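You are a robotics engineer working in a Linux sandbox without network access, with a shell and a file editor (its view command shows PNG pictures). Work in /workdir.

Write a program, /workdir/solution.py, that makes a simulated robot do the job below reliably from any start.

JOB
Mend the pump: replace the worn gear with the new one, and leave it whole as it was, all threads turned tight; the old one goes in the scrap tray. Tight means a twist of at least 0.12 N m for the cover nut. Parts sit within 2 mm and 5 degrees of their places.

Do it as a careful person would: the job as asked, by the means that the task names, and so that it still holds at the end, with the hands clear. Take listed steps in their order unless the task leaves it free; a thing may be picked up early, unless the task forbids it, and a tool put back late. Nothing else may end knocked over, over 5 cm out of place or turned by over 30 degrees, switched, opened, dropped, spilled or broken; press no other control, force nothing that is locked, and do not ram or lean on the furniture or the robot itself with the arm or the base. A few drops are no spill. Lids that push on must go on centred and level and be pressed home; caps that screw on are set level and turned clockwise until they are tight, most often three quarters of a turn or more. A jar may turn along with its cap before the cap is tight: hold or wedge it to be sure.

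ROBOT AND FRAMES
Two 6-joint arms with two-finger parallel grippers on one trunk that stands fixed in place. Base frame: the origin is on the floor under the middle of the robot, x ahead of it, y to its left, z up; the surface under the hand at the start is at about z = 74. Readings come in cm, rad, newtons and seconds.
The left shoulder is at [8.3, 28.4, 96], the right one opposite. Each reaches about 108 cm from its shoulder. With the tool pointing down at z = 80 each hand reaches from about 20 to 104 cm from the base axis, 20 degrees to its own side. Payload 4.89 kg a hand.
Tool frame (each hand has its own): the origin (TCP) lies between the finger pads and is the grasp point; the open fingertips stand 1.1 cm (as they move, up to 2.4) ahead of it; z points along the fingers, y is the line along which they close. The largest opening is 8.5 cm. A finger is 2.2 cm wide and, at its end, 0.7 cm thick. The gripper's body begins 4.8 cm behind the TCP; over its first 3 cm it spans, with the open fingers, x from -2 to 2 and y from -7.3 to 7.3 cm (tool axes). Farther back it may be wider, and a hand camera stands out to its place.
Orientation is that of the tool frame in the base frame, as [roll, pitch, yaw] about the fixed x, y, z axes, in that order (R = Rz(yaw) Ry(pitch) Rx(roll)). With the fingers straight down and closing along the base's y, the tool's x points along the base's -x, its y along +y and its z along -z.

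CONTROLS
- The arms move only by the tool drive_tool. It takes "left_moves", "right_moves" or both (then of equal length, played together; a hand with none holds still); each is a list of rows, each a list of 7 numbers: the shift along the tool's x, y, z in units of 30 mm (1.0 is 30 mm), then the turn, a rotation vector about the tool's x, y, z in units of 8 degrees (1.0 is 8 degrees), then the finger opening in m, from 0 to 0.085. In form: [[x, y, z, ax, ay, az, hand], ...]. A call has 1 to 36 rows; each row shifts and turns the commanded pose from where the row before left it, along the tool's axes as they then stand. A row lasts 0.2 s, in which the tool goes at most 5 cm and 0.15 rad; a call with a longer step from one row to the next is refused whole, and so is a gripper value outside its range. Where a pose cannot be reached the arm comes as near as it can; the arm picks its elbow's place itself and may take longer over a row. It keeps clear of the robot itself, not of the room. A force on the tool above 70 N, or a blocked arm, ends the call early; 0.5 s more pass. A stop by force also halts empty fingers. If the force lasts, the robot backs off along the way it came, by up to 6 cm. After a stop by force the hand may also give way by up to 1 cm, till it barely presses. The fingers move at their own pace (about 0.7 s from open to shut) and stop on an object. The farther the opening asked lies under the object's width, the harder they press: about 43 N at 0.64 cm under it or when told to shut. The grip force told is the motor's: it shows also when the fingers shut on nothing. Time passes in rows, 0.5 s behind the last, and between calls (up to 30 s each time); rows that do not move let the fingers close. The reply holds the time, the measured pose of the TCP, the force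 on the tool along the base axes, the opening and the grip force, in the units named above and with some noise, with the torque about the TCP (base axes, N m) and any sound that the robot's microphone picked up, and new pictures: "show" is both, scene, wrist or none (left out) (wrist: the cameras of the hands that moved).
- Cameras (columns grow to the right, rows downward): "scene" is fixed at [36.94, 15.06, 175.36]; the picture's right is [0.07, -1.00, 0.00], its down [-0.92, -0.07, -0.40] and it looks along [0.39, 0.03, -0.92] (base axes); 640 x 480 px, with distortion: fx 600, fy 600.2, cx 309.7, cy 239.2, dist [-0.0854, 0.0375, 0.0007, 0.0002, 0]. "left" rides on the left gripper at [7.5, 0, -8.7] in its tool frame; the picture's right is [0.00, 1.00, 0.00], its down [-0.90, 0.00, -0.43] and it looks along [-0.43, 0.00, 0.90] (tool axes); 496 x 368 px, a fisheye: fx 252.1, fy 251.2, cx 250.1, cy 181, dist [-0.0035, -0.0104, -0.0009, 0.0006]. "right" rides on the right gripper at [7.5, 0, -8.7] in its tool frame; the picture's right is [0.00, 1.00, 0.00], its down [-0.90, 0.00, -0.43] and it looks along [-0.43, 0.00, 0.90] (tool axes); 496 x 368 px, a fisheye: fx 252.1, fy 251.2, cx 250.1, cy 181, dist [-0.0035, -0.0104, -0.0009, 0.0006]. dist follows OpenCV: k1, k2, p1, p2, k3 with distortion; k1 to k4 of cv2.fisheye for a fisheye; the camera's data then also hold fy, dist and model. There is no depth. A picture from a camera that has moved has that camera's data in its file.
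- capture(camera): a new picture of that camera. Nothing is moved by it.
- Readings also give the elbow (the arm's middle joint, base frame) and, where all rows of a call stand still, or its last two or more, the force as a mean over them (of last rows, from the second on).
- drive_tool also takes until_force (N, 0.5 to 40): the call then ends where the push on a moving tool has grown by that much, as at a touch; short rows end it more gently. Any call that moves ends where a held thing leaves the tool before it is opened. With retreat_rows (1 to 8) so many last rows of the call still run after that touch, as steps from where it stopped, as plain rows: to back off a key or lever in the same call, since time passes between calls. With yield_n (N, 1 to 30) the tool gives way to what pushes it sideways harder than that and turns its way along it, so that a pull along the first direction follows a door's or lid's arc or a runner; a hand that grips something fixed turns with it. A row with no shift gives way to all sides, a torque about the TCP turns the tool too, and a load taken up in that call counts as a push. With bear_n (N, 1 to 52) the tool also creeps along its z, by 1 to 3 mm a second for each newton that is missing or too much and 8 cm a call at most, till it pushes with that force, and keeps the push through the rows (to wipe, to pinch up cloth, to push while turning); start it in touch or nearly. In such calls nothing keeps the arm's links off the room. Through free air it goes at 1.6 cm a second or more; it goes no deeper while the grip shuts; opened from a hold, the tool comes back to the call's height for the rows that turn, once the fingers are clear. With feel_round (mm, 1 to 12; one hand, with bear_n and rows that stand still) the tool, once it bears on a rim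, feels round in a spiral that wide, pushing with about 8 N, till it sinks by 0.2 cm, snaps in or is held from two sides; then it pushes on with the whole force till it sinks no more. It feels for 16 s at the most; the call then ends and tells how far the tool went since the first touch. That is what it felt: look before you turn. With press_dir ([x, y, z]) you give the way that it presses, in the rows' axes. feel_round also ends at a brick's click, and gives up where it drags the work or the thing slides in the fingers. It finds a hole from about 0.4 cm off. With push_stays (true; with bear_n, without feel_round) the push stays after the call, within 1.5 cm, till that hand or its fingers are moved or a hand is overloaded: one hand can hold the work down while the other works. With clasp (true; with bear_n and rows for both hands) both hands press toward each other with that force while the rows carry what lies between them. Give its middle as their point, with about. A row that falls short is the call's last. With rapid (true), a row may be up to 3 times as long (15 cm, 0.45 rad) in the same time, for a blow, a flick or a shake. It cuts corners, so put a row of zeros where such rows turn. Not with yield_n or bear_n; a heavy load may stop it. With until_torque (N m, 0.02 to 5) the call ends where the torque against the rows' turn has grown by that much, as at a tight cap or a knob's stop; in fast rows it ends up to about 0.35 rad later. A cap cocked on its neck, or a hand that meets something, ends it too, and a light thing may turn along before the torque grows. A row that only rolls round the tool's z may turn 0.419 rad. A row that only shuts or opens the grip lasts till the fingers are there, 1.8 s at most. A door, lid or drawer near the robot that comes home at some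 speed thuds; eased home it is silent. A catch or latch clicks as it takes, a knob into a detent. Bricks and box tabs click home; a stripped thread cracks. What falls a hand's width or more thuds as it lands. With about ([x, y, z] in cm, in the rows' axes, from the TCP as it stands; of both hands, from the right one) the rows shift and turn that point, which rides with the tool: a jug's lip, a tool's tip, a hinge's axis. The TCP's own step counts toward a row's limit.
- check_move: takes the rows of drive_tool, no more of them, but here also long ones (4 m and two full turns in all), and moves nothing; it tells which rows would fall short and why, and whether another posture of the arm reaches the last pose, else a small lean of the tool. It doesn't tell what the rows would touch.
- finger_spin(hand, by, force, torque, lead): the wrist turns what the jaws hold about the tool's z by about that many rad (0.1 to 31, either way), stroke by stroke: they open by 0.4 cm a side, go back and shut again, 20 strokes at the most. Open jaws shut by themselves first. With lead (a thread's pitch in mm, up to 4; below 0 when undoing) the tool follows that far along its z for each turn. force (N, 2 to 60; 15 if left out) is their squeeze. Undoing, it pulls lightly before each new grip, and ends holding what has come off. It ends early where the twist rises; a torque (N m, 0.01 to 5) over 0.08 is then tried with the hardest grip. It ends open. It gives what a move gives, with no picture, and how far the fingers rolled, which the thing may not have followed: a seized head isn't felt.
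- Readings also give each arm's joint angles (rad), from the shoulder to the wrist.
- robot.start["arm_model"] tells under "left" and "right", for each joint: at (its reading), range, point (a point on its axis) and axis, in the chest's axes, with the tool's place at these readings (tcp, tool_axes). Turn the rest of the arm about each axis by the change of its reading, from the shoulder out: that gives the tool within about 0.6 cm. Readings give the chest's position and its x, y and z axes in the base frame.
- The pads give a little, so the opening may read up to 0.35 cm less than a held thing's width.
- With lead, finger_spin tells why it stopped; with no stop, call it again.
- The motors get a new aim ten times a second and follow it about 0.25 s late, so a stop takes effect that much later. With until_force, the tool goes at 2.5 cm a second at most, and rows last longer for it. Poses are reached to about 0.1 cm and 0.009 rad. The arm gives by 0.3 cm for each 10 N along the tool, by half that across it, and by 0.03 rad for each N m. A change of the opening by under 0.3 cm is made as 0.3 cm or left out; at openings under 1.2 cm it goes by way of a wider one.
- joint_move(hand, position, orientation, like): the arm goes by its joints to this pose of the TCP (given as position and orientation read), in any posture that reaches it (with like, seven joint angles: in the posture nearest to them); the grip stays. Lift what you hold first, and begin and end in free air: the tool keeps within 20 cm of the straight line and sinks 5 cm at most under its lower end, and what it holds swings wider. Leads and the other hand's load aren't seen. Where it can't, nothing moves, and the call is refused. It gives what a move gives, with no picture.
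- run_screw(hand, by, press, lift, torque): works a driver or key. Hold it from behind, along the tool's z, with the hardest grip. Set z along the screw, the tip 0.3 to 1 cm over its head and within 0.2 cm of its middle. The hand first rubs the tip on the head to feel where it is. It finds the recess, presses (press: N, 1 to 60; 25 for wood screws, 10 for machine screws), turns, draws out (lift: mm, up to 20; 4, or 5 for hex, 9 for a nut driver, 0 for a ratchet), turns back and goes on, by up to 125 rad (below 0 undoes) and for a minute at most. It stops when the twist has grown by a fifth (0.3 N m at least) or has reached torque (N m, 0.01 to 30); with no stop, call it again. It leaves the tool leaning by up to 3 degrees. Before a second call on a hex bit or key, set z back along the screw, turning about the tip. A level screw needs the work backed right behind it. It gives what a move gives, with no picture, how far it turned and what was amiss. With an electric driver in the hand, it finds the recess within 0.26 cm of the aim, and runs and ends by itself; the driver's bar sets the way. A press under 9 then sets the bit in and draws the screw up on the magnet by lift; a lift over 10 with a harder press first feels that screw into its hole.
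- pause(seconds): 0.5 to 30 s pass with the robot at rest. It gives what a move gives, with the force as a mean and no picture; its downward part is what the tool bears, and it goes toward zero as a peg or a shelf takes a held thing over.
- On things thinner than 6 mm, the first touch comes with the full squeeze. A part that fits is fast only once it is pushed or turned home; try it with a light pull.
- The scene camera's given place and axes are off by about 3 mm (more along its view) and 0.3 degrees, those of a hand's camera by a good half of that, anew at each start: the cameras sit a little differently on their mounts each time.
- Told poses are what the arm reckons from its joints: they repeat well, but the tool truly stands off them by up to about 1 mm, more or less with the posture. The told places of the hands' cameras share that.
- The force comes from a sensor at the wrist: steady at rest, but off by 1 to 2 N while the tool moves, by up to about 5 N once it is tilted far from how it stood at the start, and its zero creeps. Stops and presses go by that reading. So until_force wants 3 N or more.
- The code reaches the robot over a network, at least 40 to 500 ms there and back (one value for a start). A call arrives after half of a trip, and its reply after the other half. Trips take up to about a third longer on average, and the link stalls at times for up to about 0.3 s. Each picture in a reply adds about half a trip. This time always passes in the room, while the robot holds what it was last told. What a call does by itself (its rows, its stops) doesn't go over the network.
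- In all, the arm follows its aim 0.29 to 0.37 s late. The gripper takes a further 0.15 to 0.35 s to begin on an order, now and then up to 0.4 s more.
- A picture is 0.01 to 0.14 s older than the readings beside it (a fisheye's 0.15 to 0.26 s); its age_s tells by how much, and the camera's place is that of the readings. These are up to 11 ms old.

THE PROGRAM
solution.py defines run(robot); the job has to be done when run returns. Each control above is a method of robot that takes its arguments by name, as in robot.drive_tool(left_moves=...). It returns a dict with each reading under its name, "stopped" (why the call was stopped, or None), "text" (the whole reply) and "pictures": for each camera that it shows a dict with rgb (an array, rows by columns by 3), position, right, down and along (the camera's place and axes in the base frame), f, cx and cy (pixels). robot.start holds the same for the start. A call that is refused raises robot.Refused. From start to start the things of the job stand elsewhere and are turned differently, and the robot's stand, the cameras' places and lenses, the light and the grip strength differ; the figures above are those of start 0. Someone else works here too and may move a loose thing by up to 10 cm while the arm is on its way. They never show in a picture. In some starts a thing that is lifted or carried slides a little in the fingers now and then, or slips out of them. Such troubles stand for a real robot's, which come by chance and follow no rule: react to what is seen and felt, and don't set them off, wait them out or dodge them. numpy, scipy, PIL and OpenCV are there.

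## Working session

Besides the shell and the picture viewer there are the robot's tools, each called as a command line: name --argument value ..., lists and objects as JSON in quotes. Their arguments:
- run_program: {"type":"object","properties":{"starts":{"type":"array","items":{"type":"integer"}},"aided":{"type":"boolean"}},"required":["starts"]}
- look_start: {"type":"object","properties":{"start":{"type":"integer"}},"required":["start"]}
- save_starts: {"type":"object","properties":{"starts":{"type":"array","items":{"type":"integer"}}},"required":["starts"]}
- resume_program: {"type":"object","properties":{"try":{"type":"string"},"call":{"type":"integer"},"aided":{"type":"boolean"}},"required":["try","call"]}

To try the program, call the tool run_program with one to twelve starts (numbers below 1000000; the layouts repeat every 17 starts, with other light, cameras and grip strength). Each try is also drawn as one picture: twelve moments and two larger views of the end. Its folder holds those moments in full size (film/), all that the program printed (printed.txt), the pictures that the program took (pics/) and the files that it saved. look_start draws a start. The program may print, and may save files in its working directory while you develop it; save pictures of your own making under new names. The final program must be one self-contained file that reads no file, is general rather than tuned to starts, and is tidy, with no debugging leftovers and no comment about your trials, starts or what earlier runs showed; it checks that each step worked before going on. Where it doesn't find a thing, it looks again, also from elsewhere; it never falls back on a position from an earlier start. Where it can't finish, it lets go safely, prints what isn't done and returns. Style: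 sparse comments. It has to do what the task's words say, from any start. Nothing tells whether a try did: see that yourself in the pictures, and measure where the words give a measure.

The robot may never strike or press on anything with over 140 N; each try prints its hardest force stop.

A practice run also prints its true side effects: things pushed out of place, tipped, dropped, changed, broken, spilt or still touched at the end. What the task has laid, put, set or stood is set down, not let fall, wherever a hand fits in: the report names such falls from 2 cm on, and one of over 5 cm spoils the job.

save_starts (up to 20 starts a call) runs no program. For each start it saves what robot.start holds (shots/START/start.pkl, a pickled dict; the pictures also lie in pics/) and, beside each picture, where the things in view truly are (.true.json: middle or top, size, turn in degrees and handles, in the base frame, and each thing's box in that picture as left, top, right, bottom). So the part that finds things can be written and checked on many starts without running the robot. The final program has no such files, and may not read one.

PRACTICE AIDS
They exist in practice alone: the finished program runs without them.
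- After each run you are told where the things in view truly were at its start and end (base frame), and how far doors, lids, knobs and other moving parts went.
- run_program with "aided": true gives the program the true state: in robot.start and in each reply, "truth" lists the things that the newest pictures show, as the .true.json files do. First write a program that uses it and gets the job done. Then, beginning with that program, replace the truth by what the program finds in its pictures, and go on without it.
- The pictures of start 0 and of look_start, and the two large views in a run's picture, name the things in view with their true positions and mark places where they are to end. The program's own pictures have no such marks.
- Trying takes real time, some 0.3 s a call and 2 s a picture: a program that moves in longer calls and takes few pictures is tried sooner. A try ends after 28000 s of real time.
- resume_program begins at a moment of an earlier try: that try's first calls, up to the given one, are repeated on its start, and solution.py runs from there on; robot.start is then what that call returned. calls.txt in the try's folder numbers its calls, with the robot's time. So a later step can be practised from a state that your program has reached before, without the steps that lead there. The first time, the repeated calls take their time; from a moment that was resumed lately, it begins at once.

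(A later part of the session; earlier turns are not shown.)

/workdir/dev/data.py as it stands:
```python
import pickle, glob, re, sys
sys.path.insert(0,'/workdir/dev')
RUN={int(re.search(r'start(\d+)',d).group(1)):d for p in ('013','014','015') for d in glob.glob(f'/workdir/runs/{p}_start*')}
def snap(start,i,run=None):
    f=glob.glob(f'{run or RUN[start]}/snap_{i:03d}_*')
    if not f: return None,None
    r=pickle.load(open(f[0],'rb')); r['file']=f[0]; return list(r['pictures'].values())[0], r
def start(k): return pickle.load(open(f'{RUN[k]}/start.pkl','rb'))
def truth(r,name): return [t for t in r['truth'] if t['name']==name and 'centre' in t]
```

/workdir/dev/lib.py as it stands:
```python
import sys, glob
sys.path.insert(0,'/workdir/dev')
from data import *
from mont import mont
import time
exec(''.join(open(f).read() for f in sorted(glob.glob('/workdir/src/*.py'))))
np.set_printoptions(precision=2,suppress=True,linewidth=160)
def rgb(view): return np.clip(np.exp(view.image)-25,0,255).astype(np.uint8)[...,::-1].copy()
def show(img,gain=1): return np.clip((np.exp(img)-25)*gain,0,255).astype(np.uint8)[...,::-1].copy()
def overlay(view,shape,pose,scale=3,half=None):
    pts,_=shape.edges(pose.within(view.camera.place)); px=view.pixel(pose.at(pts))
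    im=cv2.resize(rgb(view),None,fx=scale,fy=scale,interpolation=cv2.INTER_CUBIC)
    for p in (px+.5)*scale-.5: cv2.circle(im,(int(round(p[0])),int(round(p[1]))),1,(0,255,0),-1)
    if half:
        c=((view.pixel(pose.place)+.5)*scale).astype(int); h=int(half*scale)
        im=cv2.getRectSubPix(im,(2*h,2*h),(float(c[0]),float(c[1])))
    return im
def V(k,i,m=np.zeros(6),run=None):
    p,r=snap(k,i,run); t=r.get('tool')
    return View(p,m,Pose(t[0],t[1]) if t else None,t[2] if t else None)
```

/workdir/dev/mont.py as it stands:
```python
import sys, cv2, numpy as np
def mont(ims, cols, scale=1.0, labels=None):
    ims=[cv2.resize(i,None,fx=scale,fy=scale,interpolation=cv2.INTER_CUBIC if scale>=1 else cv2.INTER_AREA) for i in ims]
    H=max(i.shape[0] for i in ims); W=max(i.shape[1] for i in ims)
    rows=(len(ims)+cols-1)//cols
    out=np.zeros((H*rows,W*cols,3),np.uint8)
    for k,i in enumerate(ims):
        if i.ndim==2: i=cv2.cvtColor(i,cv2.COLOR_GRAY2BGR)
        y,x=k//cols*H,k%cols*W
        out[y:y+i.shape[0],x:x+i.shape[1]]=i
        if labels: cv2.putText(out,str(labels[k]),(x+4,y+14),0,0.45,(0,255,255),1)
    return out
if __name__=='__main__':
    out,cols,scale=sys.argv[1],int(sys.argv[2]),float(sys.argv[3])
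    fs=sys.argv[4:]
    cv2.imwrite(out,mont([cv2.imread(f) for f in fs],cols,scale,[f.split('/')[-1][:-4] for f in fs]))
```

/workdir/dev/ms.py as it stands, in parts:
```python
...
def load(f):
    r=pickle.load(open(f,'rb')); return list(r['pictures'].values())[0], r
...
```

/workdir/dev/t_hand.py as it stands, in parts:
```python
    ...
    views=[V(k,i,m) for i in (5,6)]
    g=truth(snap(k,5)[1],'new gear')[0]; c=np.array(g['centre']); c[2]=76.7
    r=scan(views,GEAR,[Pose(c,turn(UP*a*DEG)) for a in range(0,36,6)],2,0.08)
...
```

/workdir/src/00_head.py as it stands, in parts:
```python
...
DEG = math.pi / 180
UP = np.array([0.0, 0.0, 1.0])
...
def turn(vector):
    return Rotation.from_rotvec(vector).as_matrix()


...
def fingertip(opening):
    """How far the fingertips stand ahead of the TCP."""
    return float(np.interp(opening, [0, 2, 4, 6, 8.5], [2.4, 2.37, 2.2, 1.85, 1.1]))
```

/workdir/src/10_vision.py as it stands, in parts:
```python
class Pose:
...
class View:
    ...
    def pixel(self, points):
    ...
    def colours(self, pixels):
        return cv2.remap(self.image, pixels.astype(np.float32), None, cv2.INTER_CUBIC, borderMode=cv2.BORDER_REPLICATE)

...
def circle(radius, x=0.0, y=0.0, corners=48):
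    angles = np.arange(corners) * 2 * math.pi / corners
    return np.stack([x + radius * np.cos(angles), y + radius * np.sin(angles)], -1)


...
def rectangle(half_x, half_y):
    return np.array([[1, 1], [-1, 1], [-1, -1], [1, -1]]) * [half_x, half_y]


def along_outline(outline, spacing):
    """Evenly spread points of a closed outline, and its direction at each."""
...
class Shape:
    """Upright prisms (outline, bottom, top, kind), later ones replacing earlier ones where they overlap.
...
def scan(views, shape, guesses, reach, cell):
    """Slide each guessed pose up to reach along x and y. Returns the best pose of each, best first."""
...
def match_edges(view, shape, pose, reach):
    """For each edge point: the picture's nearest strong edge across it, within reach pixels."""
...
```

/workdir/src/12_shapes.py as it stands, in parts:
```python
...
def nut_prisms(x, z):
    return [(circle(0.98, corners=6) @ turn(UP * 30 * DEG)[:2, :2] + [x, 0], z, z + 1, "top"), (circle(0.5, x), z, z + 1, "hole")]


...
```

View /workdir/v/a.png

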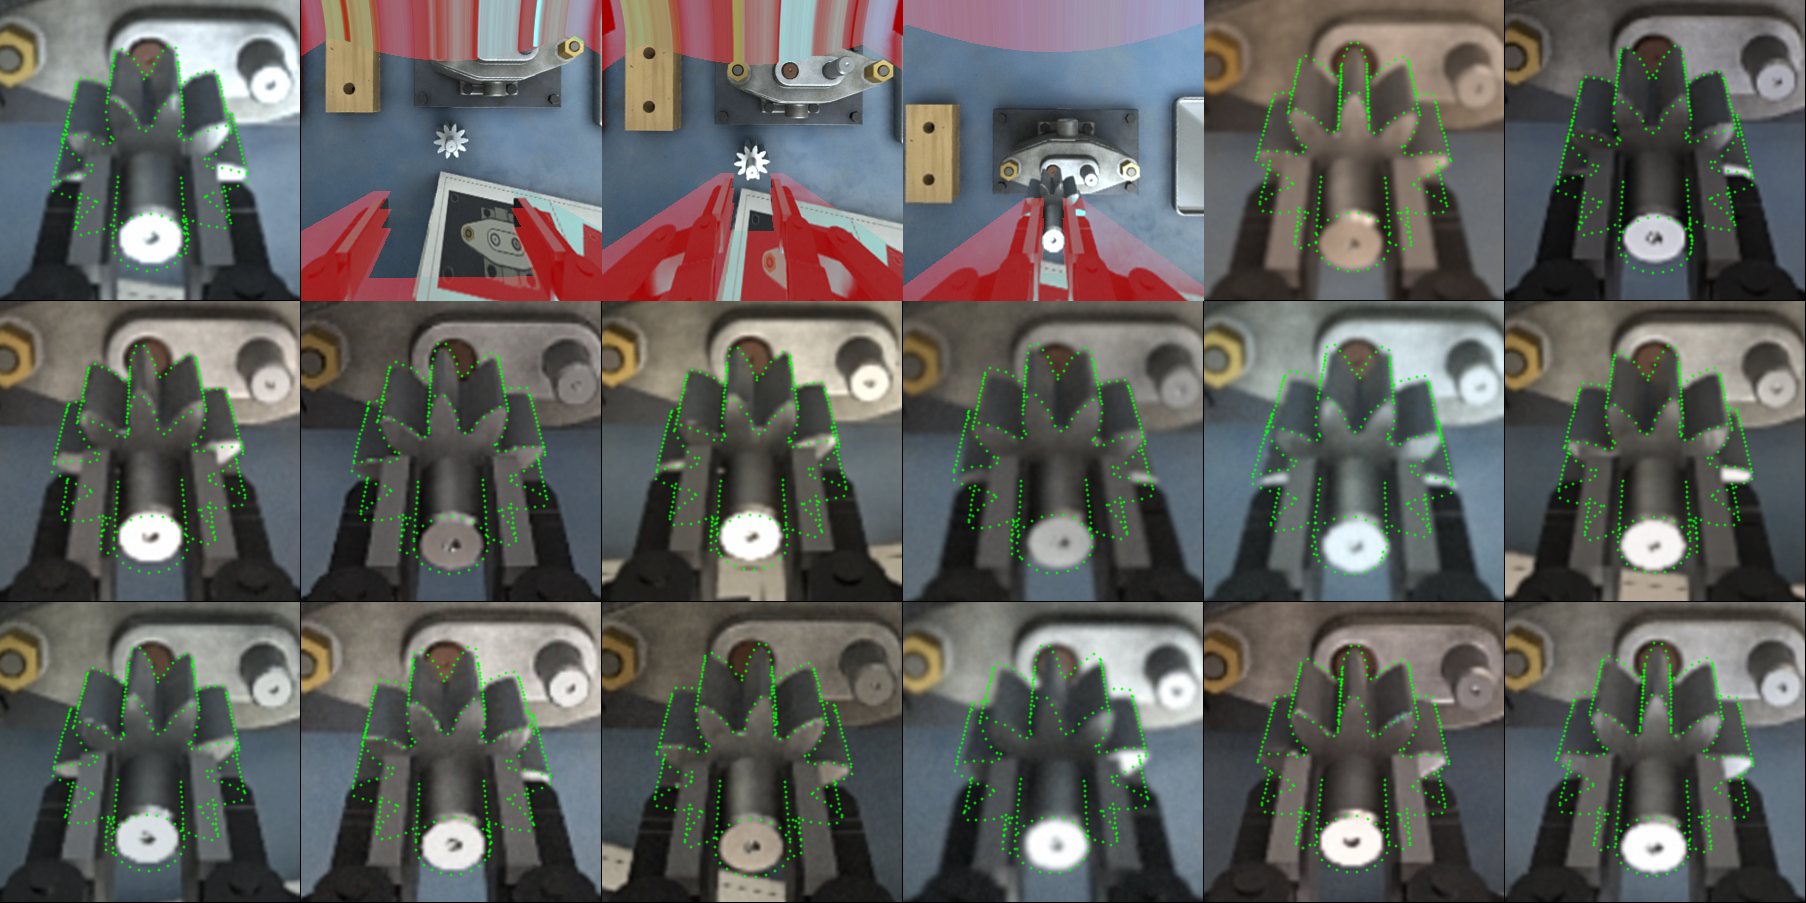

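```bash
cd /workdir/dev && cat > t_dim.py <<'E'
from lib import *
cal=pickle.load(open('cal.pkl','rb'))
def dims(items,outline,z,label):
    # fit dz and outward growth of one rim over many (view, pose)
    dz,gr=0,0
    for it in range(3):
        A=[];b=[];W=[]
        pts,d=along_outline(outline,.05); n=d[:,::-1]*[1,-1]
        if (n*(pts-pts.mean(0))).sum()<0: n=-n
        for v,p,full in items:
            class S:
                def edges(s,eye):
                    P=np.c_[pts+n*gr,np.full(len(pts),z+dz)]; return P,np.c_[d,0*d[:,0]]
            P,px,nn,tr=match_edges(v,S(),p,2)
            if not len(P): continue
            idx=np.array([np.argmin(((pts+n*gr-q[:2])**2).sum(1)) for q in P])
            f=lambda Q:((v.pixel(p.at(Q))-px)*nn).sum(1)
            r=f(P); A.append(np.c_[(f(P+[0,0,.01])-r)/.01,(f(P+np.c_[n[idx],0*idx]*.01)-r)/.01]); b.append(r); W.append(tr/(1+(r/.7)**2)**2)
        A,b,W=np.concatenate(A),np.concatenate(b),np.concatenate(W)
        x=-np.linalg.solve((A.T*W)@A,A.T@(W*b)); dz+=x[0]; gr+=x[1]
    print(label,'dz %.3f grow %.3f'%(dz,gr))
it=[];ip=[]
for k in range(17):
    m=cal[k][2]
    ip+=[(V(k,i,m),Pose(*cal[k][:2]),0) for i in (1,2,3)]
    if k in(5,16): continue
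    views=[V(k,i,m) for i in (5,6)]
    g=truth(snap(k,5)[1],'new gear')[0]; c=np.array(g['centre']); c[2]=76.7
    r=scan(views,GEAR,[Pose(c,turn(UP*a*DEG)) for a in range(0,36,6)],2,0.08)
    p,_=fit(views,GEAR,r[0],[1,1,0,0,0,.3],reaches=(3,2,2,2))
    it+=[(V(k,i,m),p,0) for i in (5,6,7,8)]
dims(it,circle(.62),3.55,'stub .62 3.55'); dims(it,GEAR_OUTLINE,1.5,'teeth')
dims(ip,COVER_OUTLINE,1,'cover'); dims(ip,BOSS_OUTLINE,2,'boss'); dims(ip,rectangle(10.5,6.2),-5.2,'plate')
dims(ip,circle(.62,1.8),4,'drive .62'); dims(ip,circle(.7,-1.8),2.05,'worn .7 2.05')
for s in (1,-1):
    dims(ip,nut_prisms(6.4*s,1)[0][0],2,'nut'); dims(ip,circle(.5,6.4*s),2,'hole')
E
python3 t_dim.py; cd ..; ls runs/007_start0 runs/008_start0 | head -70 | tr '\n' ' '
```

```text
stub .62 3.55 dz 0.029 grow -0.017
teeth dz -0.032 grow 0.000
cover dz -0.011 grow -0.013
boss dz -0.046 grow -0.008
plate dz 0.028 grow 0.008
drive .62 dz -0.018 grow -0.026
worn .7 2.05 dz -0.053 grow 0.038
nut dz 0.009 grow 0.013
hole dz 0.013 grow 0.012
nut dz -0.003 grow 0.004
hole dz 0.015 grow 0.012
runs/007_start0: calls.txt film film.png pics printed.txt snap_000_left.pkl snap_001_left_traynut.pkl snap_002_left.pkl snap_003_left_nonuts.pkl snap_004_left.pkl snap_005_left.pkl snap_006_left.pkl snap_007_left.pkl snap_008_left.pkl snap_009_left.pkl snap_010_left.pkl snap_011_left.pkl snap_012_left.pkl snap_013_left_traycover.pkl snap_014_left_open.pkl snap_015_left_open.pkl solution.py  runs/008_start0: calls.txt film film.png pics printed.txt snap_000_left.pkl snap_001_left.pkl snap_002_left.pkl snap_003_left.pkl snap_004_left.pkl snap_005_left.pkl snap_006_left.pkl snap_007_right.pkl snap_008_right.pkl snap_009_left.pkl snap_010_left.pkl snap_011_left.pkl snap_012_left_empty.pkl solution.py 
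```

```bash
cd /workdir && python3 - <<'E'
import sys; sys.path.insert(0,'dev')
from data import *; from mont import mont; import cv2
a=[snap(0,i,'runs/007_start0')[0]['rgb'][...,::-1] for i in (1,3,13,14)]+[snap(0,i,'runs/008_start0')[0]['rgb'][...,::-1] for i in (2,9,11,12)]
cv2.imwrite('v/a.png',mont(a,4,0.9))
E
cat runs/013_start1/calls.txt | sed -n 1,6p; ls -l --time-style=full-iso runs/014_start*/printed.txt | awk '{print $7}' | sort | sed -n '1p;$p'; ls -ld --time-style=full-iso runs/014_start0/solution.py
```

```text
1 2.8 s drive_tool
2 5.5 s drive_tool
3 5.6 s capture
4 7.4 s drive_tool
5 7.5 s capture
6 9.4 s drive_tool
07:16:09.178743890
07:17:52.766529243
-rw-r--r-- 1 agent agent 11906 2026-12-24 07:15:45.219755984 +0000 runs/014_start0/solution.py
```

View /workdir/v/a.png

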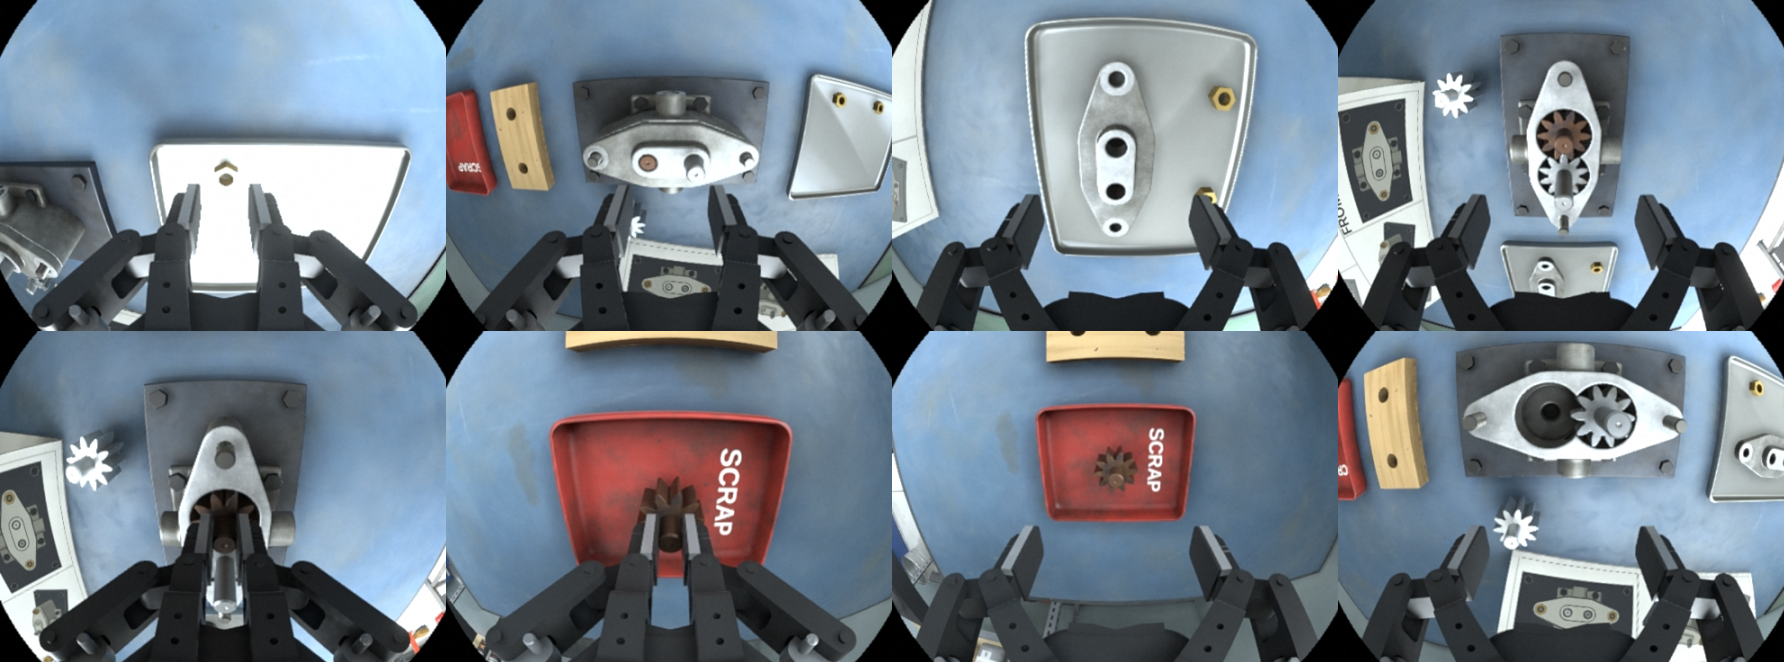

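```bash
cd /workdir && sed -n '/^def run/,$p' runs/011_start0/solution.py | head -60; sed -n '/def stroke/,/^    def [a-r]/p' runs/011_start0/solution.py | head -30; grep -h "stopped\|stop" runs/01[01]_start0/printed.txt | cut -c1-220 | sort | uniq | head -8
```

```text
def run(robot):
    b = Bot(robot); h='left'; b.grip[h]=1.1
    D=math.radians
    w=np.array([73.43,31.32,85.1]); R=down(D(150))
    for dx,dy in [(0,0),(.1,0),(.2,0),(.3,0),(0,-.1),(0,-.2),(0.1,0)]:
        fine(b,h,w+[dx,dy,0],R)
        r=b.go(h,w+[dx,dy,-1],R,step=0.08,until_force=4); print('OFF',dx,dy); b.brief(h); tn(r)
    b.call('drive_tool', left_moves=zrow(0.12,1.1)); b.brief(h,'press')
    for q in range(5):
        r=b.call('drive_tool', left_moves=roll_rows(D(60),1.1)+zrow(0.025,1.1)); b.brief(h,f'turned {q}'); tn(r)
    r=b.call('drive_tool', left_moves=zrow(-0.45,1.1)+zrow(0,1.1)*2); b.brief(h,'pull'); tn(r)
    r=b.call('drive_tool', left_moves=zrow(0.3,1.1)); b.brief(h)
    S=D(300)
    for k in range(6):
        b.call('drive_tool', left_moves=zrow(0,2.6)+roll_rows(-S,2.6)+zrow(0,1.1)+zrow(0.12,1.1))
        r=b.call('drive_tool', left_moves=roll_rows(S,1.1), until_torque=0.1); b.brief(h,f'turned {k}'); tn(r)
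        if r['stopped']: break
    else:
        b.call('drive_tool', left_moves=zrow(0,2.6)+roll_rows(-S,2.6)+zrow(0,0))
    for k in range(24):
        r=b.call('drive_tool', left_moves=roll_rows(D(8),0)+zrow(0,0)*2); b.brief(h,f'tight {k}'); tn(r)
        if abs(r['left_wrist_torque'][2])>0.45: break
    r=b.snap(h)
 t 400.0 [73.51, 24.92, 85.37] [-3.142, 0.0, -1.572] F [-1.3, 0.0, -1.0] T [0.03, -0.02, -0.02] w 2.68 43.0 j6 1.623 stopped in row 10 (left hand): the force on the tool changed
 t 454.4 [73.49, 24.99, 85.41] [-3.137, -0.006, -1.543] F [0.3, 0.9, -1.4] T [-0.11, -0.1, -0.15] w 2.68 43.2 j6 1.651 stopped in row 11 (left hand): the force on the tool changed
 t 488.7 [73.4, 31.35, 84.49] [3.142, 0.002, -0.522] F [-0.9, 0.5, 0.9] T [-0.06, -0.1, 0.04] w 1.68 31.3 j6 2.58 stopped in row 10 (left hand): the force on the tool changed
 t 494.9 [73.5, 31.28, 84.49] [-3.141, 0.002, -0.522] F [-0.3, -0.2, 0.4] T [0.04, 0.05, 0.02] w 1.68 31.9 j6 2.58 stopped in row 9 (left hand): the force on the tool changed 
 t 502.0 [73.6, 31.25, 84.69] [-3.141, 0.0, -0.531] F [-0.2, 0.2, -0.2] T [-0.04, -0.01, 0.01] w 1.68 31.7 j6 2.573 stopped in row 8 (left hand): the force on the tool changed 
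 t 506.9 [73.66, 31.2, 84.52] [3.138, 0.002, -0.522] F [-1.6, 0.0, 0.5] T [-0.12, -0.11, 0.02] w 1.68 32.0 j6 2.581 stopped in row 9 (left hand): the force on the tool changed 
 t 511.8 [73.51, 31.28, 84.57] [3.14, 0.0, -0.522] F [-0.3, 0.4, 0.4] T [0.06, -0.14, 0.04] w 1.68 31.8 j6 2.58 stopped in row 9 (left hand): the force on the tool changed 
 t 519.2 [73.44, 31.07, 84.73] [-3.137, 0.0, -0.527] F [-0.3, 0.2, 1.2] T [-0.05, -0.06, 0.03] w 1.68 31.6 j6 2.58 stopped in row 9 (left hand): the force on the tool changed 
```

```bash
cd /workdir/dev && cat > t_tint.py <<'E'
from lib import *
cal=pickle.load(open('cal.pkl','rb'))
def warm(v,P):
    c=v.colours(v.pixel(np.array(P))[None])[0]; return np.median(c[:,0]-c[:,2])
SH=Shape([(circle(.6,1.8),0,4,'top'),(circle(.72,-1.8),0,2,'top')],.15)
for k in range(17):
    m=cal[k][2]; p=Pose(*cal[k][:2]); vs=[V(k,i,m) for i in range(5)]
    fing=lambda v: warm(v,v.tool.at([(1.1,s*(v.width/2+.35),fingertip(v.width)-b) for s in(1,-1) for b in np.arange(.4,3,.2)]))
    ring=lambda r,x,z: np.c_[circle(r,x),np.full(48,z)]
    worn=[warm(v,p.at(ring(.4,-1.8,2.05)))-fing(v) for v in vs]
    nut=[warm(v,p.at(ring(.68,6.4,2.0)))-fing(v) for v in vs]
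    new=[]
    for i in (5,6,13,14):
        if snap(k,i)[0] is None or k==16: continue
        v=V(k,i,m); g=truth(snap(k,i)[1],'new gear')[0]
        new.append(warm(v,np.r_[ring(.5,0,0),ring(1,0,0)]+g['centre'])-fing(v))
    s=[scan(vs,SH,[Pose(p.place,p.axes@turn(UP*a))],.1,.08)[0].score for a in (0,np.pi)]
    print(k,'%.2f'%fing(vs[1]),np.array(worn),np.array(nut),np.array(new),np.array(s))
E
python3 t_tint.py
```

```text
0 -0.12 [0.43 0.46 0.42 0.42 0.33] [0.52 0.64 0.11 0.55 0.43] [-0.01  0.02 -0.01  0.03] [0.71 0.26]
1 0.19 [0.36 0.38 0.42 0.4  0.37] [0.43 0.57 0.5  0.51 0.45] [-0.03 -0.    0.02  0.02] [0.74 0.27]
2 -0.01 [0.41 0.43 0.35 0.34 0.3 ] [0.5  0.6  0.44 0.52 0.41] [-0.04 -0.06  0.01 -0.01] [0.77 0.26]
3 0.04 [0.4  0.41 0.39 0.41 0.39] [0.53 0.63 0.45 0.57 0.5 ] [0.02 0.02 0.05 0.02] [0.78 0.27]
4 0.03 [0.38 0.39 0.42 0.37 0.36] [0.51 0.6  0.59 0.53 0.44] [0.04 0.02 0.02 0.04] [0.74 0.23]
5 0.00 [0.4  0.42 0.39 0.38 0.37] [0.51 0.61 0.47 0.53 0.44] [0.02 0.01] [0.78 0.28]
6 0.08 [0.39 0.42 0.41 0.4  0.38] [0.48 0.61 0.22 0.55 0.48] [0.05 0.01 0.05 0.08] [0.75 0.26]
7 0.04 [0.35 0.39 0.38 0.37 0.36] [0.44 0.59 0.51 0.47 0.38] [-0.02 -0.01  0.05  0.05] [0.75 0.27]
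8 -0.10 [0.41 0.46 0.36 0.38 0.35] [0.49 0.61 0.07 0.53 0.45] [0.   0.03 0.02 0.04] [0.7  0.29]
9 0.07 [0.38 0.41 0.38 0.38 0.35] [0.48 0.58 0.57 0.53 0.47] [0.03 0.02 0.04 0.01] [0.78 0.28]
10 -0.05 [0.44 0.46 0.44 0.42 0.41] [0.5  0.64 0.32 0.56 0.5 ] [0.05 0.05 0.05 0.04] [0.68 0.26]
11 -0.00 [0.44 0.47 0.42 0.39 0.38] [0.52 0.64 0.06 0.34 0.28] [ 0.02 -0.    0.01  0.04] [0.75 0.26]
12 0.05 [0.38 0.39 0.44 0.35 0.34] [0.51 0.57 0.6  0.49 0.42] [0.04 0.04 0.06 0.06] [0.72 0.27]
13 -0.06 [0.39 0.43 0.37 0.39 0.33] [0.44 0.6  0.13 0.56 0.48] [0.02 0.02 0.04 0.02] [0.7  0.27]
14 0.10 [0.39 0.39 0.34 0.39 0.34] [0.49 0.56 0.51 0.55 0.45] [-0.01 -0.05 -0.   -0.01] [0.67 0.23]
15 0.03 [0.37 0.39 0.33 0.38 0.33] [0.48 0.58 0.34 0.55 0.47] [-0.04 -0.01 -0.03 -0.01] [0.75 0.28]
16 -0.00 [0.42 0.43 0.46 0.4  0.39] [0.52 0.63 0.04 0.51 0.34] [] [0.78 0.26]
```

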